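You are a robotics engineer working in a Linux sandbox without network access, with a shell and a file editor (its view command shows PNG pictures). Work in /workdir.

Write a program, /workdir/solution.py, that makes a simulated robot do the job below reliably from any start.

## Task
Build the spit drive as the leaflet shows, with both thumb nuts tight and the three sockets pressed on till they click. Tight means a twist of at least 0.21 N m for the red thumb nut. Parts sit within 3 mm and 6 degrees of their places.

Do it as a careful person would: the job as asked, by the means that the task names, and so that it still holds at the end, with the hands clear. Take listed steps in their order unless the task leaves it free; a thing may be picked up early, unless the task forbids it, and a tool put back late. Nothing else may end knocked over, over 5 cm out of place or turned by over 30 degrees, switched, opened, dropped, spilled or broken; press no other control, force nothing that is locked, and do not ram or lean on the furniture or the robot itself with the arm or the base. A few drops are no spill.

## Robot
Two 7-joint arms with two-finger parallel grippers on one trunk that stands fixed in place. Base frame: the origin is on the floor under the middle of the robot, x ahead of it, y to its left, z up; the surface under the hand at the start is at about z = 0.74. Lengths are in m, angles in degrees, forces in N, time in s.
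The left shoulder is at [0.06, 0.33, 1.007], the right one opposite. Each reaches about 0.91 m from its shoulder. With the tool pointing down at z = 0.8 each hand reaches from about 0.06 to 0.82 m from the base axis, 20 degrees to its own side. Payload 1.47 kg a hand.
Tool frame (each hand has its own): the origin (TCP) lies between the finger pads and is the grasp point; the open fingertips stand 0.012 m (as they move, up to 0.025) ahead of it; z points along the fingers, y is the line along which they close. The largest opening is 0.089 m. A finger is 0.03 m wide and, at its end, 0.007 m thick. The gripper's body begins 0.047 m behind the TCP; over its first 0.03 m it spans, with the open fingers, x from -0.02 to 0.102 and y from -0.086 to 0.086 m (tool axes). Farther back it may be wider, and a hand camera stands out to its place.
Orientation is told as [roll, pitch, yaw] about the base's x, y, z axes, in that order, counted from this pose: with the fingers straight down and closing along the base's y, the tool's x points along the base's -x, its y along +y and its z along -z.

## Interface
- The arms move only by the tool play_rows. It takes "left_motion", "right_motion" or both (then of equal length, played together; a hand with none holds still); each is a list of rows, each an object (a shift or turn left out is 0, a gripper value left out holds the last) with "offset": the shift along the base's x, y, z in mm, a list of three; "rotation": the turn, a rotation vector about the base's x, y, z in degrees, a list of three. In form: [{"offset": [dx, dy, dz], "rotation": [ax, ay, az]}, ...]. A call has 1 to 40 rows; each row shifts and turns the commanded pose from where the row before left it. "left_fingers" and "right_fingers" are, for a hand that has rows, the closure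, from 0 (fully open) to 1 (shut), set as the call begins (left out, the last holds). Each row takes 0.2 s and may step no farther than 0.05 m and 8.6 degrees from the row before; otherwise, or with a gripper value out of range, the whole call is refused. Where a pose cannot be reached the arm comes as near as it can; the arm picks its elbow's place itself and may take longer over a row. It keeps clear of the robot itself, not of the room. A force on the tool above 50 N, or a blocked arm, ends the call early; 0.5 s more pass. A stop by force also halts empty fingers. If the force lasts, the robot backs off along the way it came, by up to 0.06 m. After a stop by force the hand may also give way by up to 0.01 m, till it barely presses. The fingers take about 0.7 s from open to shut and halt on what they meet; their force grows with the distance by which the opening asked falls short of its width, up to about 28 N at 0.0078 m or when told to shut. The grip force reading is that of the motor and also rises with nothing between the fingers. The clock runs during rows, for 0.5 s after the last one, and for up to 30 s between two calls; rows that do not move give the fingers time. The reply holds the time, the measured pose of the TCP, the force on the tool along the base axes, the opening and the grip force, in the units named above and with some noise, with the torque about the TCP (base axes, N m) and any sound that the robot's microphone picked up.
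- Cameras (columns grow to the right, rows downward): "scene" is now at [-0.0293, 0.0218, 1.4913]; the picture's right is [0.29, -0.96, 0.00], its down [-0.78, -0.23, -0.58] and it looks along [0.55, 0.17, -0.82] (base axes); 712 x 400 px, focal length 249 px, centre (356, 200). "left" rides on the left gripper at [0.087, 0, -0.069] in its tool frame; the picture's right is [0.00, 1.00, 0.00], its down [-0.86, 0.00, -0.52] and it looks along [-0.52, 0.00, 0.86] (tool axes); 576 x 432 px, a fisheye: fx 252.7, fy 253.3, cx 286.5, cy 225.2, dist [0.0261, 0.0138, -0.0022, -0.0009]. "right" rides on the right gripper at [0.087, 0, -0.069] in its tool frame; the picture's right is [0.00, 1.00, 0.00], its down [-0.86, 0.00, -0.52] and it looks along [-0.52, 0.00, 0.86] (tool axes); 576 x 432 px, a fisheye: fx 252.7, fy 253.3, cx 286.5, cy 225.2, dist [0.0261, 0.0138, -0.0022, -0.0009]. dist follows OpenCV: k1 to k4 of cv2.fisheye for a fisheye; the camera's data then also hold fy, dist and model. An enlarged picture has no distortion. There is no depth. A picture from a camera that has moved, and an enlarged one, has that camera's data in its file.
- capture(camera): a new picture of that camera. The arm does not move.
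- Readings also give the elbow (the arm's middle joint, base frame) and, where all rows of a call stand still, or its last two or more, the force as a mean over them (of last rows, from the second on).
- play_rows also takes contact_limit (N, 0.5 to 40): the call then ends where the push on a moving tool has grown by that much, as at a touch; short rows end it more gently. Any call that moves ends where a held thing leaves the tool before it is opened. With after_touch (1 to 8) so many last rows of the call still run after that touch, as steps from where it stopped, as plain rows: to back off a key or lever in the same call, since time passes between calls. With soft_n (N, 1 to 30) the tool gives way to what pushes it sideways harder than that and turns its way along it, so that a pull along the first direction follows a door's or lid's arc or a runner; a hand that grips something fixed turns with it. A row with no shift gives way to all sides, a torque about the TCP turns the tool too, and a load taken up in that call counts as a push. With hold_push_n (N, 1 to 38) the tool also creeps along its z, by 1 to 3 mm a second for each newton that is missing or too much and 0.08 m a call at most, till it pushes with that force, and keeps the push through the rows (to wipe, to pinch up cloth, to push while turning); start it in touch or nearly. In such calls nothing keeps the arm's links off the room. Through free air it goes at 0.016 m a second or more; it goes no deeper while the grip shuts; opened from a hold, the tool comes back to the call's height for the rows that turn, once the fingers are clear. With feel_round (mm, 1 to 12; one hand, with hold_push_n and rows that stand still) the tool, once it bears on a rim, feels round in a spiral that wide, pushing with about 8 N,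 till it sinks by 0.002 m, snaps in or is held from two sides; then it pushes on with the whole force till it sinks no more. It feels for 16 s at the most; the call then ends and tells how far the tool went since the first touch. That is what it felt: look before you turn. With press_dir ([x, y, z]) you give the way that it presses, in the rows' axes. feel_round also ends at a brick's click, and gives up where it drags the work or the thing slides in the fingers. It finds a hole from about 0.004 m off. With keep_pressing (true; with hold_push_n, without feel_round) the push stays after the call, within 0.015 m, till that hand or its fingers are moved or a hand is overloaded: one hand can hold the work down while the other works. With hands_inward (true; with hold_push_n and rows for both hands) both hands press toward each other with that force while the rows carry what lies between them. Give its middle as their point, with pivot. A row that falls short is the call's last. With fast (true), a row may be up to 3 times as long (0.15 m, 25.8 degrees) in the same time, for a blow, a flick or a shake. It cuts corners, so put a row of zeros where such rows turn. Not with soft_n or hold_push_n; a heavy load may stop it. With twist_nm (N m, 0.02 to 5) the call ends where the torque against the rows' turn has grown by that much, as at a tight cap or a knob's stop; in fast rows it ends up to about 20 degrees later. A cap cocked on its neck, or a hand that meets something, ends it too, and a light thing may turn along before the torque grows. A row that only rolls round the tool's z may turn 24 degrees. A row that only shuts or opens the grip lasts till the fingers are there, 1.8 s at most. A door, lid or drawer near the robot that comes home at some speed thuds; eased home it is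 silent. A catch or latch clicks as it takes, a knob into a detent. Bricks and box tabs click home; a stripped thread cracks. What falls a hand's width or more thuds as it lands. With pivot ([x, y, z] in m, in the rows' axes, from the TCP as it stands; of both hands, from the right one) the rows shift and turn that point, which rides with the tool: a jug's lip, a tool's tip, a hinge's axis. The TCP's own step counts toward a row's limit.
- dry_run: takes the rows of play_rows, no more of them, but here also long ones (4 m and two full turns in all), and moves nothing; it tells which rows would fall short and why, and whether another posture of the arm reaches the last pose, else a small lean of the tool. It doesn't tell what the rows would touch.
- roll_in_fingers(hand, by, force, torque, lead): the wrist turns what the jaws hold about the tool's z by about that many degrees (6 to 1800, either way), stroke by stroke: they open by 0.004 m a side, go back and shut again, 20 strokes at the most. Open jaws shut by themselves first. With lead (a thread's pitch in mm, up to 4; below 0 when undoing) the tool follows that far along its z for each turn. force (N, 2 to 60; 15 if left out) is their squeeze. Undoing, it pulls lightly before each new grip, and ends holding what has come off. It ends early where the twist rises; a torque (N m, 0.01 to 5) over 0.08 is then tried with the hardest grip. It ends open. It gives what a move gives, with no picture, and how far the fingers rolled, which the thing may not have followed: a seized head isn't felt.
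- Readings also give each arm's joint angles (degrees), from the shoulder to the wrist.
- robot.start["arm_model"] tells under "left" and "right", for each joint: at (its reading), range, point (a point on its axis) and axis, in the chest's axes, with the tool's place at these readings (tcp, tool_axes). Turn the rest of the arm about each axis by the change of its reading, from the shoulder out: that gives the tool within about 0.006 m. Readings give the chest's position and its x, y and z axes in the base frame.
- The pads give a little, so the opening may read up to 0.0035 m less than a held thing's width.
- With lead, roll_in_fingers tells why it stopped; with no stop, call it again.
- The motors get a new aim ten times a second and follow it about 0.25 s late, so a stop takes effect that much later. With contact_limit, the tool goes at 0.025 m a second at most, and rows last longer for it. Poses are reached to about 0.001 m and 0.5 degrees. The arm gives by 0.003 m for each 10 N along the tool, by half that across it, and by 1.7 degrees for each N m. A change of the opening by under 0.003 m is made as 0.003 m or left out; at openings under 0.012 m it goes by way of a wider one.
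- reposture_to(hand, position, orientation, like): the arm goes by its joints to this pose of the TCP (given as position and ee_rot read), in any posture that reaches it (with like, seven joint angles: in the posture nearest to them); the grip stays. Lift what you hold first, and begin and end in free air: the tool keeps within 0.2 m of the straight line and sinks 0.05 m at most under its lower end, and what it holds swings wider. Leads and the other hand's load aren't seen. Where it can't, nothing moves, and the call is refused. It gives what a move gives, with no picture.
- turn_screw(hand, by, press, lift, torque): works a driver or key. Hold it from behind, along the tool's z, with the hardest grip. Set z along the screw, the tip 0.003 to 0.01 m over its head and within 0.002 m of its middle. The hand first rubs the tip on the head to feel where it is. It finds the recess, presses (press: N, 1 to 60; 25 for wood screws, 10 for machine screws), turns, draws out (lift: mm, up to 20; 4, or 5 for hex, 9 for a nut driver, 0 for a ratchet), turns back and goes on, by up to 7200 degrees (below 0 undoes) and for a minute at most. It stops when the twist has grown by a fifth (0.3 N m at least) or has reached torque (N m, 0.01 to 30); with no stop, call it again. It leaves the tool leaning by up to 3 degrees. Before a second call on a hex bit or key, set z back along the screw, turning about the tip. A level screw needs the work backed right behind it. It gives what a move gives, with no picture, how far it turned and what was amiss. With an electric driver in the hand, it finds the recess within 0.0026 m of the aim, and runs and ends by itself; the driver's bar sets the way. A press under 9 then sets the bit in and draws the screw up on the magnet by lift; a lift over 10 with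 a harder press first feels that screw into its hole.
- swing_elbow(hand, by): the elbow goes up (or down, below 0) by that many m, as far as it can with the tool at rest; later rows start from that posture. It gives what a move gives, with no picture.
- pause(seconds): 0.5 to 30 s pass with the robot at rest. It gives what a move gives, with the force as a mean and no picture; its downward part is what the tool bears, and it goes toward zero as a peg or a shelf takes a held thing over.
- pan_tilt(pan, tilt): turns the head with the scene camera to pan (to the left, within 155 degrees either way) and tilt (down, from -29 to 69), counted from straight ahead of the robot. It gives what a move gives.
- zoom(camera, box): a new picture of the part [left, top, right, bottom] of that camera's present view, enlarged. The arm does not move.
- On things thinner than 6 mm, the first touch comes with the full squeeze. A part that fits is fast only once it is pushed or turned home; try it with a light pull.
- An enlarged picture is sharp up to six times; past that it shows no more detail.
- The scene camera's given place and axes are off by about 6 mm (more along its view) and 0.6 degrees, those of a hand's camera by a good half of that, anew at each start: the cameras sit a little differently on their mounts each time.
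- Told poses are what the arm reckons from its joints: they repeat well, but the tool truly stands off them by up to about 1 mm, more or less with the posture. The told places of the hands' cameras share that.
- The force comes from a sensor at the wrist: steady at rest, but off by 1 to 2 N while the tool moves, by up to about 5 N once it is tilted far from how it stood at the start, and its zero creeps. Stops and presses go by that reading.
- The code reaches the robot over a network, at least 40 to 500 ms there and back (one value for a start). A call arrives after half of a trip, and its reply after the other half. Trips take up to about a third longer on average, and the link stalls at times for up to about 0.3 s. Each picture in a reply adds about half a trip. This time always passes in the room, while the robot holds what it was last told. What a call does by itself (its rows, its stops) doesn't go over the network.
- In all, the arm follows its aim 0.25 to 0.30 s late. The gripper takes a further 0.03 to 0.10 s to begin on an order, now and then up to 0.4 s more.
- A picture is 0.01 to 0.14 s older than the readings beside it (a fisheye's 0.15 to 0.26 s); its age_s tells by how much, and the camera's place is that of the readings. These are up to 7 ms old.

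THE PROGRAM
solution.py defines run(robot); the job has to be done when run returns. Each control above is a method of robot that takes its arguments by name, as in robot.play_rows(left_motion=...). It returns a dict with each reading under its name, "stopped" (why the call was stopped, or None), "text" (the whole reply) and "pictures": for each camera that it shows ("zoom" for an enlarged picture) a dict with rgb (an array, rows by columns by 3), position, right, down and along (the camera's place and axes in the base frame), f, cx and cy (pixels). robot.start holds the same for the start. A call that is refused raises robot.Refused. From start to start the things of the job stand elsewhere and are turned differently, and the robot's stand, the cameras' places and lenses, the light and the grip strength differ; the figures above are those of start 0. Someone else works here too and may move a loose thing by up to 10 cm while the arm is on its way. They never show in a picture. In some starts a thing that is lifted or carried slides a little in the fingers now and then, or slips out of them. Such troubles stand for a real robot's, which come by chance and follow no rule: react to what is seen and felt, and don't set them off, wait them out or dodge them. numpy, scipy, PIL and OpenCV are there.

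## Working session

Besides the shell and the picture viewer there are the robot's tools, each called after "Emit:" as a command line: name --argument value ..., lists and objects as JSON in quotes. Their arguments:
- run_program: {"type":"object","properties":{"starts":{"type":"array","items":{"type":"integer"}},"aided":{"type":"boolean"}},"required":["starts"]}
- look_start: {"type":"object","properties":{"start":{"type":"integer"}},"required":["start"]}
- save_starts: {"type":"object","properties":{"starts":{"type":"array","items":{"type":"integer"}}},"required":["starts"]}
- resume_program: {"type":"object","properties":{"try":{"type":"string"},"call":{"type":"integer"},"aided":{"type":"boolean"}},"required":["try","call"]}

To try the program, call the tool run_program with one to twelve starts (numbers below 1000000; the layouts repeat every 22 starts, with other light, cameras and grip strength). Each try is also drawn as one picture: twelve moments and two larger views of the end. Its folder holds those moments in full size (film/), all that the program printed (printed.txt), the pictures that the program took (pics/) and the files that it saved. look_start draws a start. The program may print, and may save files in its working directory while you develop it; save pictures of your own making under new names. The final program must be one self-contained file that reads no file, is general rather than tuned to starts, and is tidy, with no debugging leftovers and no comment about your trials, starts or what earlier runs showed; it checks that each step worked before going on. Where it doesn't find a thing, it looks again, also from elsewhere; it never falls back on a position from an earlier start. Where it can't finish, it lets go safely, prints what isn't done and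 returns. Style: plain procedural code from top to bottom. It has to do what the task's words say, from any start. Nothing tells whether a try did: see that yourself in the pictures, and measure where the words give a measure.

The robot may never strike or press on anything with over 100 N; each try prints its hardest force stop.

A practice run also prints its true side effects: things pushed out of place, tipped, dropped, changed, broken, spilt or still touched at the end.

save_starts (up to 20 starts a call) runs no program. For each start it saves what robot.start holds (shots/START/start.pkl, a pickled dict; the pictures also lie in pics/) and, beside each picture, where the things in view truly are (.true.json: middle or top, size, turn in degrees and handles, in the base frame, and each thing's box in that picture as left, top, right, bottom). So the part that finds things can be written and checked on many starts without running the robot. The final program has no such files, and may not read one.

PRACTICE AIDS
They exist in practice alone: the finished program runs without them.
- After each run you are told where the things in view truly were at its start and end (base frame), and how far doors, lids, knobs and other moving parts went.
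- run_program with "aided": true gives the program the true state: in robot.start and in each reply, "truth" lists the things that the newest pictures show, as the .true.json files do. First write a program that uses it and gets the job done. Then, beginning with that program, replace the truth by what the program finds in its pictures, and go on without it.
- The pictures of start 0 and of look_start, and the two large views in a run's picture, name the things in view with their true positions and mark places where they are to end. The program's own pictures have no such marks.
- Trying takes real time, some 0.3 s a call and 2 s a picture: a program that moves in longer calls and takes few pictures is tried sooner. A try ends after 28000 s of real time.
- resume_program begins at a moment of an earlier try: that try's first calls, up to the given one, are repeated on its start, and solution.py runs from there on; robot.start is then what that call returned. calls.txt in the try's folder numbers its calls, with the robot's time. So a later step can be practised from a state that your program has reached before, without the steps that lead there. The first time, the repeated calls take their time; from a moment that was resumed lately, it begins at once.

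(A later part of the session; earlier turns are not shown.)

```bash
cd /workdir/dev && cat p6_find.py p6b_stray.py
```

```text
# ---------------------------------------------------------------- finding things

def new_part(kind, foot, yaw, quality=1.0):
    """A part is loose till it has a post, and fast once it is screwed or pressed down where it needs that."""
    return SimpleNamespace(kind=kind, foot=foot, yaw=yaw, quality=quality, post=None, fast=False)


def colours_round(view, middles, radius):
    """The median red, green and blue on level circles."""
    pixels = project(view, middles[..., None, :] + ring(radius / MM, 0, count=24)[:, :3])
    pixels = np.clip(pixels.round().astype(int), 0, np.array(view.rgb.shape[1::-1]) - 1)
    return np.median(view.rgb[pixels[..., 1], pixels[..., 0]], axis=-2).T + 1


def has_colour(view, kind, middles, share):
    """Whether the picture has that kind's colour round these points, at a share of the kind's radius."""
    red, green, blue = colours_round(view, middles, share * KINDS[kind].radius)
    table = colours_round(view, middles, KINDS[kind].radius + 0.035)[1]
    if kind == "brass gear":
        return blue < 0.66 * green
    if kind == "thumb nut":
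        return (green < 0.72 * red) & (blue > 0.78 * green)
    dark = (green < 0.72 * table) | (green < 0.55 * np.median(view.rgb[::8, ::8, 1]))
    grey = (green > 0.8 * red) & (blue > 0.64 * red) & (blue < 1.25 * red)
    return grey & (dark if kind == "socket" else green > 0.38 * table)


def rough_outline(kind):
    """The edges of a thing that look the same from all sides and at any yaw."""
    return np.vstack({"brass gear": [ring(35, 8, count=40)],
                      "white gear": [spokes(20.5, 10, 24), ring(9.8, 24, count=12), ring(4.7, 24, count=12)],
                      "thumb nut": [ring(14.7, 17, count=24), ring(4.5, 19, count=12)],
                      "socket": [ring(13.5, 30, count=24), ring(13.5, 2, count=12)],
                      "sleeve": [ring(9.5, 25, count=18), ring(4.7, 26, count=18)]}[kind])


def in_sight(view, heights, feet, height):
    """Whether things of that height could stand at the feet with their tops in the picture."""
    tops = feet + height * UP
    rays = tops[:, None] + (np.linspace(0, 0.9, 120) ** 2)[:, None] * (view.position - tops)[:, None]
    blocked = (rays[..., 2] < height_at(heights, rays)).any(1) | (height_at(heights, feet) > feet[:, 2] + MM)
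    return in_picture(view, tops, 10) & ~blocked


def spot(job, view, fixed):
    """The loose parts that a picture shows standing on the table."""
    xs, ys = job.base[0] + np.arange(-0.4, 0.4, 2 * MM), job.base[1] + np.arange(-0.66, 0.66, 2 * MM)
    places = grid_of(xs, ys, [TABLE])
    shown = in_picture(view, places + 0.015 * UP, 10)
    found = []
    for kind, least in SPOTTED.items():
        if not free_posts(job, kind) or not shown.any():
            continue
        spec = KINDS[kind]
        scores = np.zeros(len(places), np.float32)
        scores[shown] = edge_scores(view, rough_outline(kind), places[shown], (3.5 if kind == "brass gear" else 1.2) * MM)
        highest = cv2.dilate(scores.reshape(len(xs), len(ys)), np.ones((15, 15))).ravel()
        peaks = np.flatnonzero((scores == highest) & (scores > 0.3))
        peaks = places[peaks[np.argsort(-scores[peaks])][:60]]
        for place in peaks[in_sight(view, fixed, peaks, spec.face)][:10]:
            if any(distance(place, other.foot) < KINDS[other.kind].radius + 6 * MM for other in found):
                continue
            pose, quality = fit_upright(view, kind, place, 5 * MM)
            if quality > least and has_colour(view, kind, pose[:3] + spec.face * UP, 0.58 if kind in TEETH else 0.76):
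                found.append(new_part(kind, pose[:3], pose[3], quality))
    return found


def loose(job, kind):
    return [part for part in job.parts if part.kind == kind and part.post is None]


def free_posts(job, kind):
    taken = [part.post for part in job.parts if part.kind == kind]
    return [post for post in KINDS[kind].posts if post not in taken]


def missing(job, kind):
    return len(loose(job, kind)) < len(free_posts(job, kind))


def notice(job, view):
    """Bring the list of loose parts up to date with a picture."""
    fixed = widened(height_map(job, [part for part in job.parts if part.post is not None or part.kind == "bar"]), 4 * MM)
    found = spot(job, view, fixed)
    for kind in SPOTTED:
        known = loose(job, kind)
        for part in known:
            if in_sight(view, fixed, part.foot[None], KINDS[kind].height)[0]:
                part.quality *= 0.6
        for new in (part for part in found if part.kind == kind):
            old = next((part for part in known if distance(part.foot, new.foot) < 0.018), None)
            if old:
                vars(old).update(vars(new))
            else:
                job.parts.append(new)
        wanted = len(free_posts(job, kind)) - bool(job.held and job.held.part.kind == kind)
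        for part in sorted(loose(job, kind), key=lambda part: -part.quality)[wanted:]:
            forget(job, part)
    job.ground += [part.foot[:2] for part in found if part.quality > 0.7]


def forget(job, part):
    job.parts = [other for other in job.parts if other is not part]


def view_from_above(job, point, hand, turn=0.0):
    """A wide look down at the table round a point."""
    pose = vantage(job, hand, point, 1.03, turn - outward(job, hand, point) / 2, 22)
    travel(job, hand, pose, opening=FULL_OPEN, rest=2)
    return look(job, hand, np.r_[pose[:2] + 0.08 * toward(pose[3]), TABLE], 0.3)


def scene_view(job, point, radius):
    """Turn the head to a point and enlarge what lies round it."""
    ray = np.asarray(point) - job.lens["scene"]["position"]
    call(job, "pan_tilt", pan=float(bearing(ray)), tilt=float(min(np.degrees(np.arctan2(-ray[2], np.hypot(*ray[:2]))), 68)))
    job.lens["scene"] = call(job, "capture", camera="scene")["pictures"]["scene"]
    return look(job, "scene", point, radius)


def find_fixture(job, kind, z, least, guesses):
    """Find the base, the leaflet or the bar with the head camera; returns x, y and yaw."""
    for x, y, radius in guesses:
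        view = scene_view(job, [x, y, z + 0.1 * (kind == "leaflet")], radius)
        span = [0.45 * radius, 0.55 * radius, 0, 8 if kind == "base" else 32, 0]
        pose, quality = fit(view, outline_of(kind, 180), [x, y, z, 90, 0], span, (3 if kind == "base" else 6) * MM, 0.5 * MM)
        if quality > least:
            return pose[[0, 1, 3]]
    raise Trouble(f"the {kind} is not to be seen")


def find_bar(job):
    x, y = job.base[:2]
    pose = find_fixture(job, "bar", REST, 0.55, [(x - 0.14, y, 0.4), (x - 0.1, y + 0.25, 0.4), (x - 0.1, y - 0.25, 0.4)])
    job.rest = pose
    job.parts.append(new_part("bar", np.r_[pose[:2], REST], pose[2]))


def find_fixtures(job):
    job.base = find_fixture(job, "base", DECK, 0.36, [(0.57, 0.05, 0.42), (0.57, 0.25, 0.36), (0.57, -0.15, 0.36),
                                                      (0.7, 0.05, 0.36), (0.42, 0.05, 0.36)])
    x, y = job.base[:2]
    job.leaflet = find_fixture(job, "leaflet", TABLE, 0.6, [(x + 0.22, y, 0.5), (x + 0.22, y + 0.25, 0.5),
                                                            (x + 0.22, y - 0.25, 0.5)])
    find_bar(job)


def shift_fixtures(job, base):
    """Take a better place for the base; all that the head camera found was off alike."""
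    shift = np.r_[base[:2] - job.base[:2], 0]
    job.base, job.leaflet, job.rest = base, job.leaflet + shift, job.rest + shift
    loose(job, "bar")[0].foot += shift


def sight_base(job, view):
    """Correct the base's place by a hand's picture of it; returns whether it showed well enough."""
    outline = outline_of("base", bearing(view.position[:2] - job.base[:2]))
    pose, quality = fit(view, outline, [*job.base[:2], DECK, job.base[2], 0], [0.045, 0.045, 0, 2, 0], 2 * MM, 0.5 * MM)
    note("base", (pose[:2] - job.base[:2]) / MM, pose[3], quality)
    if quality > 0.27:
        shift_fixtures(job, pose[[0, 1, 3]])
    return quality > 0.27


def adjust(pictures, values, reach, least):
    """Improve [camera error, base pose] by the tops of the posts; returns it, and how many pixels each is off."""
    def tops(values):
        return [post_top(SimpleNamespace(base=values[6:]), post) for post in range(len(POSTS))]

    def misses(values):
        views, places = [corrected(picture, values[:6]) for picture in pictures], tops(values)
        pixels = [project(views[index], places[post]) - pixel for index, post, pixel in sightings]
        return np.r_[np.ravel(pixels), 0.5 * values[:3] / 0.003, 0.5 * values[3:6] / 0.006]

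    sightings = []
    for index, view in enumerate(corrected(picture, values[:6]) for picture in pictures):
        for post, top in enumerate(tops(values)):
            if in_picture(view, top, 30):
                pose, quality = fit_upright(view, "stud" if post in KINDS["sleeve"].posts else "pin", top, reach, 0.7 * MM)
                if quality > least:
                    sightings.append((index, post, project(view, pose[:3])))
    for loss in ("soft_l1", "cauchy"):
        values = least_squares(misses, values, loss=loss, x_scale=[MM] * 8 + [0.2]).x
    return values, np.linalg.norm(misses(values)[:-6].reshape(-1, 2), axis=1)


def calibrate(job, hand):
    """See the posts from several sides: that tells both how the hand's camera sits and where the base is."""
    pictures, sighted = [], False
    for post, turn, z in SIGHTS:
        target = post_top(job, 3 + SIDE[hand] * post)
        travel(job, hand, vantage(job, hand, target, z, turn * SIDE[hand]), opening=FULL_OPEN, rest=2)
        sighted = sighted or sight_base(job, look(job, hand, target, 0.2))
        pictures.append(look(job, hand, target, 0.11).raw)
        if len(pictures) < 6:
            continue
        values, _ = adjust(pictures, np.r_[np.zeros(6), job.base], 0.018, 0.55)
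        values, misses = adjust(pictures, values, 0.004, 0.45)
        note("calib", hand, len(pictures), len(misses), np.sum(misses < 1.5), values[:6] * 1000, values[6:] * [1000, 1000, 1])
        if np.sum(misses < 1.5) >= max(12, 0.6 * len(misses)):
            job.camera_error[hand], job.bases[hand] = values[:6], values[6:]
            shift_fixtures(job, values[6:])
            return
    raise Trouble(f"the {hand} camera does not make out the base's pins")


# ---------------------------------------------------------------- parts that have fallen
# A stray is a part in any attitude: its middle is that of its widest tier, and its axes turn it about that.

@lru_cache
def solid(kind):
    """Points all over the faces of a part's tiers, about its middle."""
    rings = [ring(radius, z, count=int(radius + 3)) for outer, *ends in KINDS[kind].tiers / MM
             for z in ends for radius in np.arange(outer, 0, -8)]
    return np.vstack(rings)[:, :3] - KINDS[kind].waist * UP


@lru_cache
def rims(kind, from_above, rough):
    """A part's edges that are there from whatever side it is seen."""
    spec = KINDS[kind]
    pieces = [ring(radius - 0.15, z) for radius, *ends in spec.tiers[kind in TEETH:] / MM for z in ends]
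    if kind in TEETH:
        face = 10 * from_above
        blurred = ring(35, face) if kind == "brass gear" else spokes(20.5, face, 36)
        pieces.append(blurred if rough else placed(teeth(kind), 0, (face - 10) * MM * UP))
    if kind == "socket":
        pieces += [ring(6.3, 32) if rough else square_hole(), ring(6.3, 0)] + [ring(13.35, 11)] * (not rough)
    else:
        pieces += [ring(4.6, 0), ring(4.6, spec.height / MM)]
    return np.vstack(pieces)


def stray_outline(kind, axes, eye, rough):
    """The edges of a stray, about its middle, that show from the direction of the eye, evenly spaced as seen."""
    spec, eye = KINDS[kind], eye @ axes / np.linalg.norm(eye)
    sides = [flanks(*tier, bearing(eye)) for tier in spec.tiers[kind in TEETH:] / MM]
    outline = np.vstack([rims(kind, eye[2] > 0, rough)] + sides)
    rays = outline[:, None, :3] + np.geomspace(MM, 0.06, 16)[:, None] * eye
    off_axis, heights = np.hypot(rays[..., 0], rays[..., 1]), rays[..., 2]
    inside = [(off_axis < 0.96 * radius) & (heights > bottom) & (heights < top) for radius, bottom, top in spec.tiers]
    outline = outline[~np.any(inside, axis=(0, 2))]
    seen = outline[:, :3] @ (turn_z(bearing(eye)) @ turn_y(np.degrees(np.arccos(eye[2]))))[:, :2]
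    outline = outline[np.unique((seen / (0.004 if rough else 0.0025)).round() @ [1, 1000], return_index=True)[1]]
    return np.c_[(outline[:, :3] - spec.waist * UP) @ axes.T, outline[:, 3:6] @ axes.T]


def stray_scores(views, kind, middles, axes, blur, power, rough=False):
    """How well the pictures show a stray at each of the places; a gear that is seen edge on tells nothing."""
    scores = []
    for view in views:
        eye = view.position - middles.mean(0)
        if kind not in TEETH or abs(eye @ axes[:, 2]) > 0.3 * np.linalg.norm(eye):
            scores.append(edge_scores(view, stray_outline(kind, axes, eye, rough), middles, blur, power))
    return np.sum(scores, axis=0) / (len(scores) + 0.1 * (len(views) - len(scores))) + np.zeros(len(middles))


def rough_step(kind):
    return 0.005 if kind == "brass gear" else 0.0025


def guess_strays(views, kind, heights, places):
    """For each attitude the place, of these near ones, where a part that rests so best fits the pictures."""
    spec = KINDS[kind]
    under = height_at(heights, places[:, None] + solid(kind)[:, :2])
    uneven = np.ptp(under, axis=1) > 3 * MM
    guesses = []
    for lean in np.arange(0, 181, 22.5):
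        spots = places if lean in (0, 90, 180) or lean == 135 and kind in TEETH else places[uneven]
        for azimuth in np.linspace(0, 360, 1 + int(19 * toward(lean)[1]), endpoint=False)[:99 * len(spots)]:
            axes = turn_z(azimuth) @ turn_y(lean)
            points = solid(kind) @ axes.T
            middles = np.c_[spots, (height_at(heights, spots[:, None] + points[:, :2]) - points[:, 2]).max(1)]
            scores = stray_scores(views, kind, middles, axes, 0.7 * rough_step(kind) - 0.5 * MM, 1.0, rough=True)
            guesses.append(SimpleNamespace(kind=kind, middle=middles[scores.argmax()], axes=axes, quality=scores.max()))
    return sorted(guesses, key=lambda guess: -guess.quality)


def fit_stray(views, guess):
    """Improve a guess in all the ways that a part can move; one picture doesn't tell its height."""
    kind, middle, axes, spec = guess.kind, guess.middle, guess.axes, KINDS[guess.kind]
    ways = grid_of((0, -1, 1), (0, -1, 1), (0, -1, 1) if len(views) > 1 else [0])
    spins = np.linspace(0, spec.period, 6, endpoint=False)
    for step in MM * np.array([2, 2, 1.5, 1.5, 1, 1, 0.5]):
        leans = Rotation.from_rotvec(grid_of((0, -1, 1), (0, -1, 1), [0]) * 1.5 * step / (spec.radius + 0.006)).as_matrix()
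        for turns in ([turn_z(spin) for spin in spins], leans):
            middles = middle + step * ways
            scores = np.array([stray_scores(views, kind, middles, axes @ turn, 0.5 * step, 0.8) for turn in turns])
            i, j = np.unravel_index(scores.argmax(), scores.shape)
            middle, axes = middles[j], axes @ turns[i]
        spins = np.array([0, -1, 1]) * spec.period * step / 0.012
    quality = stray_scores(views, kind, middle[None], axes, 0.25 * MM, 1.0)[0]
    return SimpleNamespace(kind=kind, middle=middle, axes=axes, quality=quality)


def stray_places(job, view, kind, heights, middle, reach):
    """Places round a point where a picture has edges and that kind's colour, and no known thing is."""
    steps = np.arange(-reach, reach, rough_step(kind))
    places = middle[:2] + grid_of(steps, steps)
    places = np.c_[places, height_at(heights, places) + 0.012]
    across, back = ((places - np.r_[job.leaflet[:2], 0]) @ turn_z(job.leaflet[2])).T[:2]
    places = places[in_picture(view, places, 8) & ((abs(across) > LEAFLET_HALF) | (back > -0.01))]
    for part in job.parts:
        if part.kind != "bar":
            places = places[distance(places.T, part.foot) > (KINDS[kind].radius if part.kind == kind else 0.012)]
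    if not len(places):
        return places[:, :2]
    field = edge_field(view, 1, 1.0)
    pixels = project(view, places[:, None] + ring(0.8 * KINDS[kind].radius / MM, 0)[:, :3]).astype(np.float32)
    edgy = np.linalg.norm(cv2.remap(field, pixels, None, cv2.INTER_NEAREST), axis=2).mean(1) > 0.25
    return places[edgy & has_colour(view, kind, places, 0.5), :2]


def spot_strays(job, view, kind):
    """The places where a picture may show a stray of that kind, the likeliest first."""
    heights, guesses = height_map(job, job.parts), []
    for tile in job.base[:2] + grid_of(np.arange(-0.36, 0.37, 0.06), np.arange(-0.66, 0.67, 0.06)):
        places = stray_places(job, view, kind, heights, tile, 0.03)
        if len(places):
            guesses += guess_strays([view], kind, heights, places)[:1]
    strays = [fit_stray([view], guess) for guess in sorted(guesses, key=lambda guess: -guess.quality)[:10]]
    return [stray.middle for stray in sorted(strays, key=lambda stray: -stray.quality)
            if stray.quality > (0.1 if kind == "brass gear" else 0.45)]


def examine(job, kind, point):
    """Look closely at a place from three sides; returns the stray that fits there best, or None."""
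    hand, views = nearer_hand(job, point), []
    for turn in (-100, 0, 100, 145, 50, -50, -145):
        if len(views) < 3:
            with suppress(Trouble):
                travel(job, hand, vantage(job, hand, point, HOVER + 0.01, turn), opening=FULL_OPEN, rest=2)
                views.append(look(job, hand, point, KINDS[kind].radius + 0.05))
    heights = height_map(job, job.parts)
    places = np.vstack([np.zeros((0, 2))] + [stray_places(job, view, kind, heights, point, 0.03) for view in views])
    if len(views) < 2 or not len(places):
        return None
    guesses = guess_strays(views, kind, heights, np.unique(places, axis=0))
    stray = max((fit_stray(views, guess) for guess in guesses[:10]), key=lambda stray: stray.quality)
    note("stray", kind, stray.middle / MM, stray.axes[:, 2], stray.quality)
    return stray if stray.quality > 0.4 else None


def plan_rescue(job, stray):
    """The best grip for turning a stray upright: across its axis, with room to tilt the hand the right way."""
    spec, axis = KINDS[stray.kind], stray.axes[:, 2]
    by_hub = stray.kind in TEETH and axis[2] > 0.5
    radius, bottom, top = spec.tiers[1] if by_hub else max(spec.tiers, key=lambda tier: tier[0])
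    foot, body = stray.middle - spec.waist * axis, stray.middle + solid(stray.kind) @ stray.axes.T
    wide, best = widened(height_map(job, job.parts), 3 * MM), SimpleNamespace(cost=np.inf)
    heads = [head for head in bearing(axis) + np.arange(0, 360, 15) if abs(axis[:2] @ toward(head + 90)) < 0.27]
    for play in (2 * PLAY, PLAY):
        opening = min(2 * radius + play, FULL_OPEN)
        points = gripper_points(opening)
        for head, tilt, share, aside, depth in grid_of(heads, LEANS, (0.5, 0.75), MM * np.arange(-10, 11, 5), (0.012, 0.007, 0.004)):
            axes, contact = tool_axes(head, tilt), foot + (bottom + share * (top - bottom)) * axis
            pose = np.r_[contact - axes @ [aside, 0, tip_depth(2 * radius) - depth], head, tilt]
            skin = pose[:3] + (points + (tip_depth(2 * radius) - tip_depth(opening)) * UP) @ axes.T
            if (skin[:, 2] - height_at(wide, skin)).min() < 1.5 * MM or by_hub and ((skin - foot) @ axis).min() < bottom + 2 * MM:
                continue
            upright = tilt + np.degrees(np.arctan2(axis[:2] @ toward(head), axis[2]))
            last = np.clip(upright, LEANS[0], LEANS[-1])
            up = axes @ tool_axes(head, last)[2]
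            lowest = min((body @ up).min(), (skin @ up).min())
            cost = (abs(upright - last) + 3 * ((body @ up).min() - lowest) / MM + 0.15 * (abs(tilt) + abs(last))
                    + 40 * abs(axis[:2] @ toward(head + 90)) + (abs(aside) - 2 * depth - play) / MM)
            for hand in HANDS:
                out = outward(job, hand, contact)
                wrist = wrap(head - out)
                if cost + 0.06 * abs(wrist) < best.cost and abs(wrist) < WRIST_RANGE + 12 and max(
                        stretch(job, hand, pose), stretch(job, hand, hovering(pose))) < FULL_STRETCH:
                    best = SimpleNamespace(cost=cost + 0.06 * abs(wrist), hand=hand, take=np.r_[pose[:3], out + wrist, tilt],
                                           width=2 * radius, opening=opening, turn=last - tilt,
                                           foot=stray.middle + (lowest - stray.middle @ up) * up)
    return best
```

```bash
cd /workdir/dev && sed -n 1,330p p7_work.py
```

```text
# ---------------------------------------------------------------- taking and putting

def grips(job, hand, width):
    return -0.004 < opening_of(job, hand) - width < 0.002 and job.reading[hand + "_finger_force"] > 8


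def check_grip(job, hand):
    if not grips(job, hand, job.held.width):
        kind, job.held, job.upset = job.held.part.kind, None, True
        raise Trouble(f"the {kind} slipped out of the fingers")


def lower(job, hand, goal):
    """Go straight down, quickly through free air and then by feel; returns how far short it ended."""
    points = gripper_points(opening_of(job, hand))
    if job.held:
        points = np.vstack([points, job.held.points])
    wide = widened(np.maximum(height_map(job, job.parts), DECK), 0.015)
    above = np.r_[goal[:2], pose_of(job, hand)[2], goal[3:]]
    free = min(gap_under(wide, points, above) - 0.012, above[2] - goal[2] - 0.012)
    if free > 0.015:
        move(job, hand, raised(above, -free), step=0.03)
    move(job, hand, goal, contact_limit=TOUCH)
    return pose_of(job, hand)[2] - goal[2]


def rise(job, hand):
    pose = pose_of(job, hand)
    if pose[2] < HOVER - 0.004:
        move(job, hand, raised(pose, min(0.01, HOVER - pose[2])), hovering(pose), step=0.03, rest=1)


def measure(job, hand, part):
    """Look at a loose part and what is round it from above, and take its exact place."""
    view = look(job, hand, part.foot + 0.01 * UP, 0.24 if part.kind == "bar" else 0.125)
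    if part.kind == "bar":
        fits = [fit(view, outline_of("bar", 0), [*part.foot[:2], z, part.yaw, 0], [0.02, 0.02, 0, 3, 0], 2 * MM)
                for z in (REST, TABLE)]
        pose, quality = max(fits, key=lambda found: found[1])
    else:
        pose, quality = fit_upright(view, part.kind, part.foot, 0.012)
    note("measure", part.kind, (pose[:3] - part.foot) / MM, quality)
    if quality < min(SURE[part.kind], 1 if part.foot[2] < DECK else ON_POST):
        forget(job, part)
        notice(job, view)
        raise Trouble(f"the {part.kind} is not where it was")
    notice(job, view)
    forget(job, part)
    vars(part).update(foot=pose[:3], yaw=pose[3], quality=1.0)
    job.parts.append(part)


def hold(job, hand, part, width, foot, yaw, lean):
    """Note how a part sits in the fingers: it is upright once the hand has tilted on by `lean`."""
    pose, axes = pose_of(job, hand), measured_axes(job, hand)
    tilt, offset = pose[4] + lean, (foot - pose[:3]) @ axes * [1, 0, 1]
    rim = rectangle(*BAR_HALF, 0, 8) if part.kind == "bar" else ring(KINDS[part.kind].radius / MM, 0)
    job.held = SimpleNamespace(part=part, hand=hand, width=width, offset=offset, yaw=yaw - pose[3], tilt=tilt,
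                               points=offset + rim[:, :3] @ tool_axes(0, tilt))


def close_on(job, hand, pose, kind, width, opening):
    """Go down round a part and grip it."""
    travel(job, hand, hovering(pose), opening=opening)
    if lower(job, hand, pose) > 2 * MM:
        raise Trouble(f"something is in the fingers' way to the {kind}")
    settle(job, hand, pose)
    set_fingers(job, hand, 0)
    if not grips(job, hand, width):
        raise Trouble(f"the fingers did not get the {kind}")


def take(job, part, plan):
    hand, width = plan.hand, KINDS[part.kind].width
    close_on(job, hand, plan.take, part.kind, width, width + PLAY)
    hold(job, hand, part, width, part.foot, pose_of(job, hand)[3] if part.kind == "bar" else part.yaw, 0)
    forget(job, part)


def measure_grip(job, hand):
    """See how the part sits in the fingers now: it may have slid or turned in them."""
    held, pose = job.held, pose_of(job, hand)
    kind, foot = held.part.kind, pose[:3] + measured_axes(job, hand) @ held.offset
    view = look(job, hand, foot + KINDS[kind].height / 2 * UP, 0.12 if kind == "bar" else KINDS[kind].radius + 0.028)
    turn = 5 if 0 < KINDS[kind].period < 180 else 0
    fits = [fit_held(view, kind, foot, pose[3] + held.yaw, pose[3], [slid, 0.5 * MM, slid, turn, leant])
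            for slid, leant in ((0.5 * MM, 0), (1.5 * MM, 30), (13 * MM, 30))]
    seen, yaw, lean, quality = fits[np.argmax([found[3] - 0.08 * freedom for freedom, found in enumerate(fits)])]
    note("grip", kind, (seen - foot) @ turn_z(pose[3]) / MM, yaw - pose[3] - held.yaw, lean, quality, np.array([f[3] for f in fits]))
    if quality < 0.33:
        raise Trouble(f"the {kind} is not to be made out in the fingers")
    if np.linalg.norm(seen - foot) > 2.4 * MM or abs(lean) > 0.5:
        hold(job, hand, held.part, held.width, seen, yaw, lean)
    job.held.yaw = yaw - pose[3]


def pose_for(job, foot, yaw, head):
    """A tool pose, as near that head as there is room, that has the held part upright at a place; or None."""
    held = job.held
    period = KINDS[held.part.kind].period or 6
    heads = head + wrap(yaw - held.yaw - head, period) + period * np.array(sorted(range(-40, 41), key=abs))
    heads = heads[abs(heads - outward(job, held.hand, foot)) < WRIST_RANGE + 8]
    wide = widened(height_map(job, job.parts, foot), 2 * MM)
    points = gripper_points(held.width + PLAY)
    for head in heads:
        pose = np.r_[foot - tool_axes(head, held.tilt) @ held.offset, head, held.tilt]
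        if gap_under(wide, points, pose) > -MM and stretch(job, held.hand, hovering(pose)) < FULL_STRETCH + 0.003:
            return pose
    return None


def let_go(job, hand):
    """Open and rise; the part is known to be where it was left."""
    part, pose = job.held.part, pose_of(job, hand)
    vars(part).update(foot=pose[:3] + measured_axes(job, hand) @ job.held.offset, yaw=pose[3] + job.held.yaw)
    set_fingers(job, hand, job.held.width + PLAY)
    job.held = None
    job.parts.append(part)
    rise(job, hand)


def set_down(job, hand, places):
    """Stand the held part on the first of these places that the hand gets down to."""
    part, pose = job.held.part, pose_of(job, hand)
    yaw = job.rest[2] if part.kind == "bar" else pose[3] + job.held.yaw
    goals = (pose_for(job, place, yaw, pose[3]) for place in places)
    for _, goal in zip(range(4), (goal for goal in goals if goal is not None)):
        travel(job, hand, hovering(goal))
        short = lower(job, hand, raised(goal, -0.008))
        check_grip(job, hand)
        if short < 0.018:
            let_go(job, hand)
            part.foot[2] = REST if part.kind == "bar" else TABLE
            return
    raise Trouble(f"there is no place to put the {part.kind} down")


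def put_aside(job, hand):
    """Put the held part down: the bar on its rest, another on the nearest free place of the table."""
    if job.held.part.kind == "bar":
        set_down(job, hand, [np.r_[job.rest[:2], REST] - (back, 0, 0) for back in (0, 0.02)])
    else:
        pose = pose_of(job, hand)
        set_down(job, hand, sorted(free_places(job, job.held.part), key=lambda place: distance(place, pose))[::7])


def press(job, hand, force, turns=(0,) * 5, **options):
    """Push straight down with a force, turning by these steps."""
    rows = [{"rotation": [0, 0, turn]} for turn in turns]
    call(job, "play_rows", **{hand + "_motion": rows}, hold_push_n=force, press_dir=[0, 0, -1], **options)


def slide_on(job, hand, kind, goal, entry):
    """Bring the held part down over its post, which it meets `entry` above the goal; returns whether it went.

    Where it catches, the hand first gives way sideways, then feels round for the hole, then wiggles it.
    """
    def height():
        check_grip(job, hand)
        return pose_of(job, hand)[2] - goal[2]

    above = raised(goal, entry + 3 * MM)
    travel(job, hand, hovering(goal))
    if not move(job, hand, above, contact_limit=TOUCH):
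        settle(job, hand, above)
        move(job, hand, raised(goal, -2 * MM), contact_limit=TOUCH)
    note("touch", height() / MM)
    stalls = 0
    while 2 * MM < height() < entry + 6 * MM and stalls < 3:
        before = height()
        at_teeth = kind == "white gear" and before < 13 * MM
        if stalls == 0:
            press(job, hand, 8, soft_n=1)
        elif stalls == 1 and not at_teeth:
            press(job, hand, 8, feel_round=4 if before > entry - 4 * MM else 2)
        else:
            twist = 0.2 if kind == "bar" else 2
            press(job, hand, 4 if at_teeth else 8, [twist] * 4 + [-twist] * 8 + [twist] * 4, twist_nm=0.15)
        note("help", stalls, height() / MM)
        stalls = stalls + 1 if height() > before - 1.5 * MM else 0
        if not stalls and height() > MM:
            move(job, hand, raised(pose_of(job, hand), -height() - 2 * MM), contact_limit=TOUCH)
            note("touch", height() / MM)
    return height() < 2.5 * MM


def height_on_post(job, hand, part, post):
    """Look how high over its seat a part is on a post: inf if it is perched askew, None if it isn't there."""
    spec = KINDS[part.kind]
    seat = np.r_[post_top(job, post)[:2], spec.seat]
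    view = look(job, hand, seat + spec.height / 2 * UP, 0.22 if part.kind == "bar" else spec.radius + 0.035)
    outline = outline_of(part.kind, bearing(view.position - seat))
    turn = 1 if part.kind == "bar" else spec.period / 2
    (pose, quality), (perched, perched_quality) = (
        fit(view, outline, [*seat + 0.013 * UP, part.yaw, 0], [aside, aside, 0.016, turn, 0], step)
        for aside, step in ((0.5 * MM, 0.8 * MM), (6 * MM, 1.5 * MM)))
    note("seat", part.kind, (pose[:3] - seat) / MM, wrap(pose[3] - job.base[2], spec.period or 360), quality, (perched[:3] - seat) / MM, perched_quality)
    if perched_quality > (quality + 0.12 if quality > ON_POST else ON_POST) and distance(perched, seat) > 2.5 * MM:
        vars(part).update(foot=perched[:3], yaw=perched[3])
        return np.inf
    if quality < ON_POST:
        return None
    vars(part).update(foot=np.r_[seat[:2], pose[2]], yaw=pose[3])
    return pose[2] - seat[2]


def hand_over(job, point, opening):
    """Bring the nearer hand over a point, as upright as it reaches."""
    hand = nearer_hand(job, point)
    poses = [np.r_[point[:2], HOVER, outward(job, hand, point), tilt] for tilt in TILTS]
    travel(job, hand, next((pose for pose in poses if stretch(job, hand, pose) <= FULL_STRETCH), poses[0]),
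           opening=opening, rest=2)
    return hand


# ---------------------------------------------------------------- the leaflet's steps

def seat_of(job, kind, post):
    """Where a part's foot comes to rest when it is slid on."""
    return np.r_[post_top(job, post)[:2], KINDS[kind].seat + STANDS_OFF.get(kind, 0)]


def brass_beside(job, post, reach):
    return [part for part in job.parts if part.kind == "brass gear" and part.post and abs(part.post - post) <= reach]


def yaw_for(job, kind, post):
    """The brass gears all stand alike, near to a tooth along the base; a white gear turns its gaps to them."""
    neighbours = brass_beside(job, post, 1 if kind == "white gear" else 2)
    turned = wrap(neighbours[0].yaw - job.base[2], 18) if neighbours else 0
    turned += np.mean([wrap(part.yaw - job.base[2] - turned, 18) for part in neighbours] or [0])
    return job.base[2] + {"brass gear": turned, "white gear": 15 - turned * 20 / 12}.get(kind, 0)


def check_teeth(job, post):
    """Look at the brass gears beside a pin; if no gear could mesh with both, the outer one is to be set anew."""
    gears = sorted(brass_beside(job, post, 1), key=lambda gear: abs(gear.post - 3))
    for gear in gears:
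        height_on_post(job, hand_over(job, gear.foot, 0.06), gear, gear.post)
    if abs(wrap(gears[0].yaw - gears[1].yaw, 18)) > 3:
        gears[1].post = None


def push_till_click(job, hand):
    """Push down step by step, giving way to side forces, and ease off again; returns whether it clicked."""
    zero, pushed, clicked = np.array(job.reading[hand + "_force"]), np.zeros(3), False
    force = np.zeros(3)
    while not clicked and force[2] < FIRM and pushed[2] > -45:
        step = np.r_[0.25 * force[:2], -3 if force[2] < 12 else -1.5]
        reply = call(job, "play_rows", **{hand + "_motion": [{"offset": step.tolist()}]})
        clicked, force = "snap" in reply["text"] or "click" in reply["text"], reply[hand + "_force"] - zero
        if reply["stopped"]:
            return clicked
        pushed += step
    note("push", pushed, force, clicked)
    call(job, "play_rows", **{hand + "_motion": [{"offset": (-pushed / 3).tolist()}] * 3})
    return clicked


def press_home(job, socket):
    """Press a socket down with the shut fingertips till it clicks, and see that it is home."""
    top = KINDS["socket"].seat + KINDS["socket"].height
    for _ in range(3):
        hand = hand_over(job, socket.foot, 0)
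        proud = lower(job, hand, np.r_[socket.foot[:2], top + tip_depth(0) - 2 * MM, pose_of(job, hand)[3:]]) - 2 * MM
        clicked = push_till_click(job, hand)
        note("press", proud / MM, clicked)
        rise(job, hand)
        hand_over(job, socket.foot, 0.06)
        height = height_on_post(job, hand, socket, socket.post)
        if height is None:
            forget(job, socket)
            raise Trouble("the socket came off its spindle")
        if height < (3.5 if clicked else 2) * MM and (clicked or proud < 2 * MM):
            socket.fast = True
            return
    socket.post = None
    raise Trouble("the socket does not click home")


def tighten(job, nut):
    """Spin a nut down its stud till it takes the torque, and see that it bears on the bar."""
    for torque in (TIGHT, TIGHT, TIGHT - 0.06, TIGHT - 0.06):
        hand = hand_over(job, nut.foot, KINDS[nut.kind].width + PLAY)
        grip = grip_pose(nut.kind, nut.foot, pose_of(job, hand)[3])
        if lower(job, hand, grip) > 2 * MM:
            raise Trouble("something is in the fingers' way to the thumb nut")
        settle(job, hand, grip)
        stopped = None
        for _ in range(6):
            left = pose_of(job, hand)[2] - grip[2] + nut.foot[2] - KINDS[nut.kind].seat + 2 * MM
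            if stopped or left < 0.5 * MM:
                break
            stopped = call(job, "roll_in_fingers", hand=hand, by=float(min(360 * left / LEAD, 1800)), force=15,
                           torque=torque, lead=LEAD / MM)["stopped"]
        rise(job, hand)
        height = height_on_post(job, hand, nut, nut.post)
        if height is None:
            forget(job, nut)
            raise Trouble("the thumb nut came off its stud")
        if stopped and "torque asked" in stopped and height < 2 * MM:
            nut.fast = True
            return
    raise Trouble("the thumb nut does not get tight")


def check_post(job, hand, part, post):
    """Look at a part that should be on a post: it counts as placed, as still loose, or as lost."""
    height = height_on_post(job, hand, part, post)
    if height is None:
        forget(job, part)
    elif height < STANDS_OFF.get(part.kind, 0) + 4 * MM:
        part.post, part.fast = post, part.kind not in STANDS_OFF


def rescue(job, stray):
    """Take a fallen part, turn it as far toward upright as the hand tilts, and put it down on the table."""
    plan = plan_rescue(job, stray)
    if plan.cost == np.inf:
        raise Trouble(f"there is no room to take the fallen {stray.kind}")
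    note("rescue", plan.hand, plan.take, plan.turn, plan.opening, plan.cost)
    part = new_part(stray.kind, plan.foot, plan.take[3])
    close_on(job, plan.hand, plan.take, part.kind, plan.width, plan.opening)
    hold(job, plan.hand, part, plan.width, part.foot, part.yaw, plan.turn)
    put_aside(job, plan.hand)
    forget(job, part)


def search_picture(job, view, kind, cleared):
    """Find a missing part in a picture; after a fall, look closely at all that could be one, and stand it up."""
```

```bash
cd /workdir/dev && sed -n 331,580p p7_work.py; cat debug.py lg.py build.sh res.sh
```

```text
    known = loose(job, kind)
    notice(job, view)
    if not job.upset:
        return
    found = [part for part in loose(job, kind) if all(part is not other for other in known)]
    for part in found:
        forget(job, part)
    for point in [part.foot for part in found] + ([] if found else spot_strays(job, view, kind)[:3]):
        if missing(job, kind) and all(distance(point, other) > 0.02 for other in cleared):
            cleared.append(point)
            stray = examine(job, kind, point)
            if stray and stray.axes[2, 2] < 0.985:
                rescue(job, stray)
                raise Trouble(f"the {kind} had fallen over")
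            if stray:
                foot = stray.middle - KINDS[kind].waist * stray.axes[:, 2]
                foot[2] = TABLE if foot[2] < TABLE + 0.004 else foot[2]
                job.parts.append(new_part(kind, foot, bearing(stray.axes[:, 0])))


def look_for(job, kind):
    """Look for missing parts of a kind: on the free posts, round the hand, then from ever other places."""
    near, cleared = pose_of(job, job.busy or "left"), []
    for post in sorted(free_posts(job, kind), key=lambda post: distance(post_top(job, post), near)):
        seat = seat_of(job, kind, post)
        if missing(job, kind) and all(distance(part.foot, seat) > 0.01 for part in loose(job, kind)):
            part = new_part(kind, seat, yaw_for(job, kind, post))
            hand = hand_over(job, seat, 0.06)
            job.parts.append(part)
            check_post(job, hand, part, post)
    if kind == "bar":
        if missing(job, kind):
            park(job)
            find_bar(job)
        return
    places = [(near[:2] - (0.08, 0), 0)] + [(job.base[:2] + place[:2], place[2]) for place in SEARCH_PLACES]
    for point, turn in places:
        if missing(job, kind):
            search_picture(job, view_from_above(job, point, nearer_hand(job, point), turn), kind, cleared)
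    for aside in (0, 0.35, -0.35):
        if missing(job, kind):
            park(job)
            search_picture(job, scene_view(job, np.r_[job.base[:2] + (-0.04, aside), TABLE], 0.33), kind, cleared)
    job.upset = job.upset or missing(job, kind)


def next_part(job, kind):
    """A loose part of a kind and the post for it: one that is stuck on a post, or else the leftmost of each."""
    if not loose(job, kind):
        raise Trouble(f"no loose {kind} is to be seen")
    for part in loose(job, kind):
        for post in free_posts(job, kind):
            if distance(part.foot, post_top(job, post)) < 0.01:
                return part, post
    return (max(loose(job, kind), key=lambda part: part.foot[1]),
            max(free_posts(job, kind), key=lambda post: post_top(job, post)[1]))


def way_out(job, bar):
    """The least shift and turn that give the fingers room beside the bar, and the bar room to rise."""
    heights = widened(height_map(job, [part for part in job.parts if part is not bar]), 6 * MM)
    outline = np.vstack([rectangle(*BAR_HALF, 0, 6), rectangle(0.016, BAR_HALF[1] + 0.023, 0, 6)])
    back = np.r_[toward(job.base[2] + 90), 0]
    for pull, turn in sorted(grid_of(np.arange(0, 25, 3), np.arange(-8, 9)), key=lambda way: way[0] + 1.8 * abs(way[1])):
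        if height_at(heights, placed(outline, bar.yaw + turn, bar.foot + pull * MM * back)).max() < REST + 6 * MM:
            return pull * MM * back, turn
    return np.zeros(3), 0


def draw_out(job, bar):
    """Where the bar lies too near the base's deck, reach in at a slant and draw it back along its rest."""
    hand = nearer_hand(job, bar.foot)
    out = outward(job, hand, bar.foot)
    travel(job, hand, np.r_[bar.foot[:2], HOVER, out + wrap(bar.yaw - out, 180), 0], opening=0.06, rest=2)
    measure(job, hand, bar)
    shift, turn = way_out(job, bar)
    note("way out", shift / MM, turn)
    if not shift.any() and not turn:
        return
    head, opening = out + wrap(bar.yaw - out, 180), KINDS["bar"].width + PLAY
    roll = SLANT * np.sign((job.base[:2] - bar.foot[:2]) @ toward(head + 90))
    _, across, pointing = tool_axes(head, 0, roll).T
    across *= np.sign(across[2])
    middle = bar.foot + KINDS["bar"].height / 2 * UP
    gap = (bar.foot[:2] - job.base[:2]) @ toward(job.base[2] + 90) - BASE_HALF[1] - BAR_HALF[1]
    room = gap + (DECK - middle[2] - 3 * MM) * across[2] - FINGER - 2.5 * MM
    play = np.clip(room / 2, 1.5 * MM, PLAY / 2)
    grip = np.r_[middle + (play - PLAY / 2) * across + (7 * MM - tip_depth(opening)) * pointing, head, 0, roll]
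    withdraw = np.r_[-0.06 * pointing, 0, 0, 0]
    note("slant", room / MM, play / MM, grip)
    stopped = move(job, hand, grip + withdraw, opening=opening, contact_limit=TOUCH)
    stopped = stopped or move(job, hand, grip + withdraw / 5, contact_limit=TOUCH) or move(job, hand, grip, contact_limit=TOUCH)
    if not stopped:
        set_fingers(job, hand, 0)
        grip += np.r_[shift, turn, 0, 0]
        move(job, hand, grip + np.r_[-shift + 2 * MM * UP, -turn, 0, 0], grip + np.r_[2 * MM * UP, 0, 0, 0], grip,
             turn=1.0, contact_limit=3 * TOUCH)
        set_fingers(job, hand, opening)
        bar.foot, bar.yaw = bar.foot + shift, bar.yaw + turn
    move(job, hand, grip + withdraw, step=0.015)
    move(job, hand, hovering(grip[:5]))
    if stopped:
        raise Trouble("something is in the fingers' way to the bar")


def put_on(job, hand, post, head):
    """Set the held part on its post, let go and see that it is home."""
    part = job.held.part
    kind, seat = part.kind, seat_of(job, part.kind, post)
    top = {"bar": POST_TOPS[0], "socket": DECK + KINDS["brass gear"].height}.get(kind, POST_TOPS[post])
    for _ in range(3):
        measure_grip(job, hand)
        goal = pose_for(job, seat, yaw_for(job, kind, post), head)
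        if goal is None:
            raise Trouble(f"the {kind} has turned too far in the fingers")
        if slide_on(job, hand, kind, goal, top - seat[2]):
            break
        travel(job, hand, hovering(goal), rest=2)
    else:
        raise Trouble(f"the {kind} does not go down over its post")
    let_go(job, hand)
    check_post(job, hand, part, post)
    if part.post is None:
        raise Trouble(f"the {kind} does not sit right on its post")


def move_part(job, kind, turn):
    """Take a loose part to its post, or nearer to it where no hand does well at both places."""
    part, post = next_part(job, kind)
    if kind == "bar" and part.foot[2] < DECK:
        draw_out(job, part)
    seat, yaw = seat_of(job, kind, post), yaw_for(job, kind, post)
    plan = plan_move(job, part, seat, yaw, turn)
    if plan.cost > 50 and kind != "bar":
        relay = plan_relay(job, part, seat, yaw, turn)
        plan = relay if relay.cost + 25 < plan.cost else plan
    if plan.cost == np.inf:
        raise Trouble(f"no hand can take the {kind} to its place")
    hand = plan.hand
    travel(job, hand, hovering(plan.take), opening=0.06, rest=2)
    measure(job, hand, part)
    plan = plan_move(job, part, plan.goal, plan.yaw, turn, [hand])
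    if plan.cost == np.inf:
        raise Trouble(f"there is no room to take the {kind}")
    note("plan", kind, post, hand, plan.take, plan.put, plan.cost, "" if plan.goal is seat else "RELAY")
    take(job, part, plan)
    travel(job, hand, hovering(plan.put), rest=2)
    if plan.goal is seat:
        put_on(job, hand, post, plan.put[3])
    else:
        measure_grip(job, hand)
        set_down(job, hand, [plan.goal])


def get_clear(job):
    """After trouble: put down what the hand holds, or else open it and bring it up."""
    hand = job.busy
    if job.held:
        with suppress(Trouble):
            check_grip(job, hand)
    if job.held:
        put_aside(job, hand)
    elif hand:
        if job.reading[hand + "_finger_force"] > 8 and opening_of(job, hand) > 0.005:
            set_fingers(job, hand, opening_of(job, hand) + PLAY)
        rise(job, hand)


def undone(job):
    """The kinds that are not all in place and fast, in the leaflet's order."""
    return [kind for kind, spec in KINDS.items()
            if sum(part.kind == kind and part.post is not None and part.fast for part in job.parts) < len(spec.posts)]


def work_on(job, kind, failures):
    """Do the next thing that a kind of part needs; after failures the hand comes from other sides."""
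    placed_parts = [part for part in job.parts if part.kind == kind and part.post is not None and not part.fast]
    if placed_parts:
        (tighten if kind == "thumb nut" else press_home)(job, placed_parts[0])
        return
    if missing(job, kind):
        look_for(job, kind)
    if kind == "white gear" and failures > 1 and loose(job, kind):
        check_teeth(job, next_part(job, kind)[1])
    if undone(job)[:1] == [kind] and free_posts(job, kind):
        move_part(job, kind, (0, 50, -50, 100, -100)[failures % 5])


def assemble(job):
    """Work through the steps in their order, trying again after trouble."""
    failures = dict.fromkeys(KINDS, 0)
    while undone(job):
        kind = undone(job)[0]
        try:
            get_clear(job)
            work_on(job, kind, failures[kind])
        except (Trouble, job.robot.Refused) as trouble:
            failures[kind] += 1
            if failures[kind] > 11:
                raise
            print(f"{trouble}; trying again")


def wind_up(job):
    """Leave the hands empty and clear of the work."""
    try:
        get_clear(job)
        park(job)
    except (Trouble, job.robot.Refused):
        if job.held:
            lower(job, job.busy, raised(pose_of(job, job.busy), -0.16))
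            let_go(job, job.busy)


def new_job(robot):
    job = SimpleNamespace(robot=robot, reading=dict(robot.start), lens=dict(robot.start["pictures"]), mount={}, shoulder={},
                          camera_error={camera: np.zeros(6) for camera in HANDS + ("scene",)},
                          bases={}, parts=[], ground=[], held=None, busy=None, upset=False)
    for hand in HANDS:
        axes, lens = measured_axes(job, hand), job.lens[hand]
        job.mount[hand] = (axes.T @ (lens["position"] - job.reading[hand + "_position"]), axes.T @ camera_axes(lens))
        job.shoulder[hand] = np.add(job.reading["chest position"], robot.start["arm_model"][hand]["point"][1])
    return job


def survey(job):
    """Find the fixtures with the head camera, then the loose parts with the hands' cameras."""
    for hand in HANDS:
        call(job, "reposture_to", hand=hand, position=PARKED[hand][:3].tolist(),
             orientation=[0, 0, float(wrap(PARKED[hand][3] - 180))], like=PARKED_JOINTS)
    find_fixtures(job)
    for hand in ("right", "left"):
        calibrate(job, hand)
        for ahead, aside in ((0.08, 0.12), (0.06, 0.42), (-0.16, 0.3)):
            notice(job, view_from_above(job, job.base[:2] + (ahead, SIDE[hand] * aside), hand))


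def run(robot):
    job = new_job(robot)
    try:
        survey(job)
        assemble(job)
    except (Trouble, robot.Refused) as trouble:
        print(f"Giving up: {trouble}.")
    wind_up(job)
    print("Not done: " + ", ".join(undone(job)) if undone(job) else "The spit drive is built.")


# ======== dev only
import pickle, time, traceback
np.set_printoptions(precision=3, suppress=True, linewidth=200)
LOG = open("log.txt", "w"); JOB = [None]; VIEWS = []; T0 = time.time(); TRUTH = {}
NAME = {"large brass gear": "brass gear", "small white gear": "white gear", "spacer sleeve": "sleeve", "red thumb nut": "thumb nut", "black spit socket": "socket", "blue bearing bar": "bar"}
COUNT = [0]
def fmt(a):
    if isinstance(a, (float, np.floating)): return f"{a:.2f}"
    return str(a)
def note(*a):
    print(f"#{COUNT[0]} {JOB[0].reading['clock']:.0f}s", *map(fmt, a), file=LOG, flush=True)
_print = print
def print(*a, **k):
    if 'file' not in k: note("PRINT", *a)
    _print(*a, **k)
_call = call
def call(job, control, **arguments):
    JOB[0] = job; COUNT[0] += 1
    try: r = _call(job, control, **arguments)
    except job.robot.Refused as e:
        COUNT[0] -= 1; note("  REFUSED", control, e); raise
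    if control not in ("zoom", "capture", "pan_tilt"):
        h = arguments.get("hand") or ("left" if "left_motion" in arguments else "right")
        opts = {k: (round(v, 2) if isinstance(v, float) else v) for k, v in arguments.items() if "motion" not in k and k not in ("position", "orientation", "like", "press_dir")}
        p = pose_of(job, h); extra = [l for l in r["text"].split("\n") if l.startswith(("heard", "stopped"))]
        note("   .", control[:4], h[0], len(arguments.get(h + "_motion", [])), opts, np.round(p * [1000, 1000, 1000, 1, 1], 1), "F", job.reading[h + "_force"], "w", job.reading[h + "_opening"], "J", np.round(job.reading[h + "_joint angles"]).astype(int), [e[:110] for e in extra] or "")
    return r
_look = look
def look(job, camera, point, radius):
    v = _look(job, camera, point, radius)
    VIEWS.append(dict(n=COUNT[0], camera=camera, error=job.camera_error[camera].copy(), pose=None if camera == "scene" else pose_of(job, camera), truth=job.reading.get("truth"),
                      base=getattr(job, "base", None), held=job.held and dict(kind=job.held.part.kind, offset=job.held.offset, yaw=job.held.yaw, tilt=job.held.tilt)))
    return v
def state(job):
    return {k: v for k, v in vars(job).items() if k not in ("robot", "lens", "reading")}
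_move_part = move_part
def move_part(job, kind, turn):
    STATES[COUNT[0]] = pickle.dumps(state(job))
    note("== move_part", kind, turn)
    return _move_part(job, kind, turn)
STATES = {}
_notice = notice
def notice(job, view):
    _notice(job, view)
    note("  parts", " ".join(f"{p.kind[:2]}({p.foot[0]*1000:.0f},{p.foot[1]*1000:.0f},{p.quality:.2f})" for p in job.parts if p.post is None))
_run = run
def run(robot):
    try: _run(robot)
    except Exception: note("EXC", traceback.format_exc()); _print(traceback.format_exc()[-300:])
    note("END real", time.time() - T0)
    pickle.dump((VIEWS, STATES), open("views.pkl", "wb"))
import sys,re
full=len(sys.argv)>1
for l in sys.stdin:
    l=l.rstrip(); w=l.split(); nums=[float(x) for x in re.findall(r'-?\d+\.\d*(?:e[-+]\d+)?',l)]
    tag=w[2] if len(w)>2 and l[0]=='#' else ''
    if not full:
        if tag=='plan' and 'RELAY' not in l and nums[-1]<45 and abs(nums[4])<20: continue
        if tag=='grip' and sum(x*x for x in nums[:3])**.5<2.0 and abs(nums[4])<2.2 and abs(nums[3])<3.5 and nums[5]>0.42: continue
        if tag=='touch' and abs(nums[0])<1.5: continue
        if tag=='base' and nums[-1]>0.35: continue
        if tag=='calib' and w[4]=='6' and int(w[6])>0.8*int(w[5]): continue
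        if tag=='measure' and sum(x*x for x in nums[:3])**.5<(15 if 'bar' in l else 4) and nums[-1]>(0.42 if 'brass' in l else 0.6): continue
        if tag=='way' and not any(nums[:3]) and w[-1]=='0': continue
        if tag=='press' and 'True' in l and abs(nums[0]-5)<2 and abs(nums[1])<2.5: continue
        if tag=='seat' and nums[4]>0.5 and (abs(nums[2])<2.5 or 'nut' in l and abs(nums[2]-7.3)<2 or 'socket' in l and abs(nums[2]-5)<2.5) and not ('brass' in l and abs(nums[3])>2): continue
    print(re.sub(' +',' ',l)[:200])
#!/bin/bash
cd /workdir/dev
cat p1_head.py p2_move.py p3_cam.py p4_wire.py p5_room.py p6_find.py p6b_stray.py p7_work.py > core.py
cat core.py "$@" > ../solution.py
python3 -m py_compile ../solution.py && rm -rf ../__pycache__
#!/bin/bash
# res.sh RUNFOLDER CALL : build a solution that goes on from the state saved at that call
cd /workdir/dev; sed "s/^RESUME = .*/RESUME = (\"$1\", $2)/" x_resume.py > /tmp/x_res.py; ./build.sh debug.py /tmp/x_res.py $3
```

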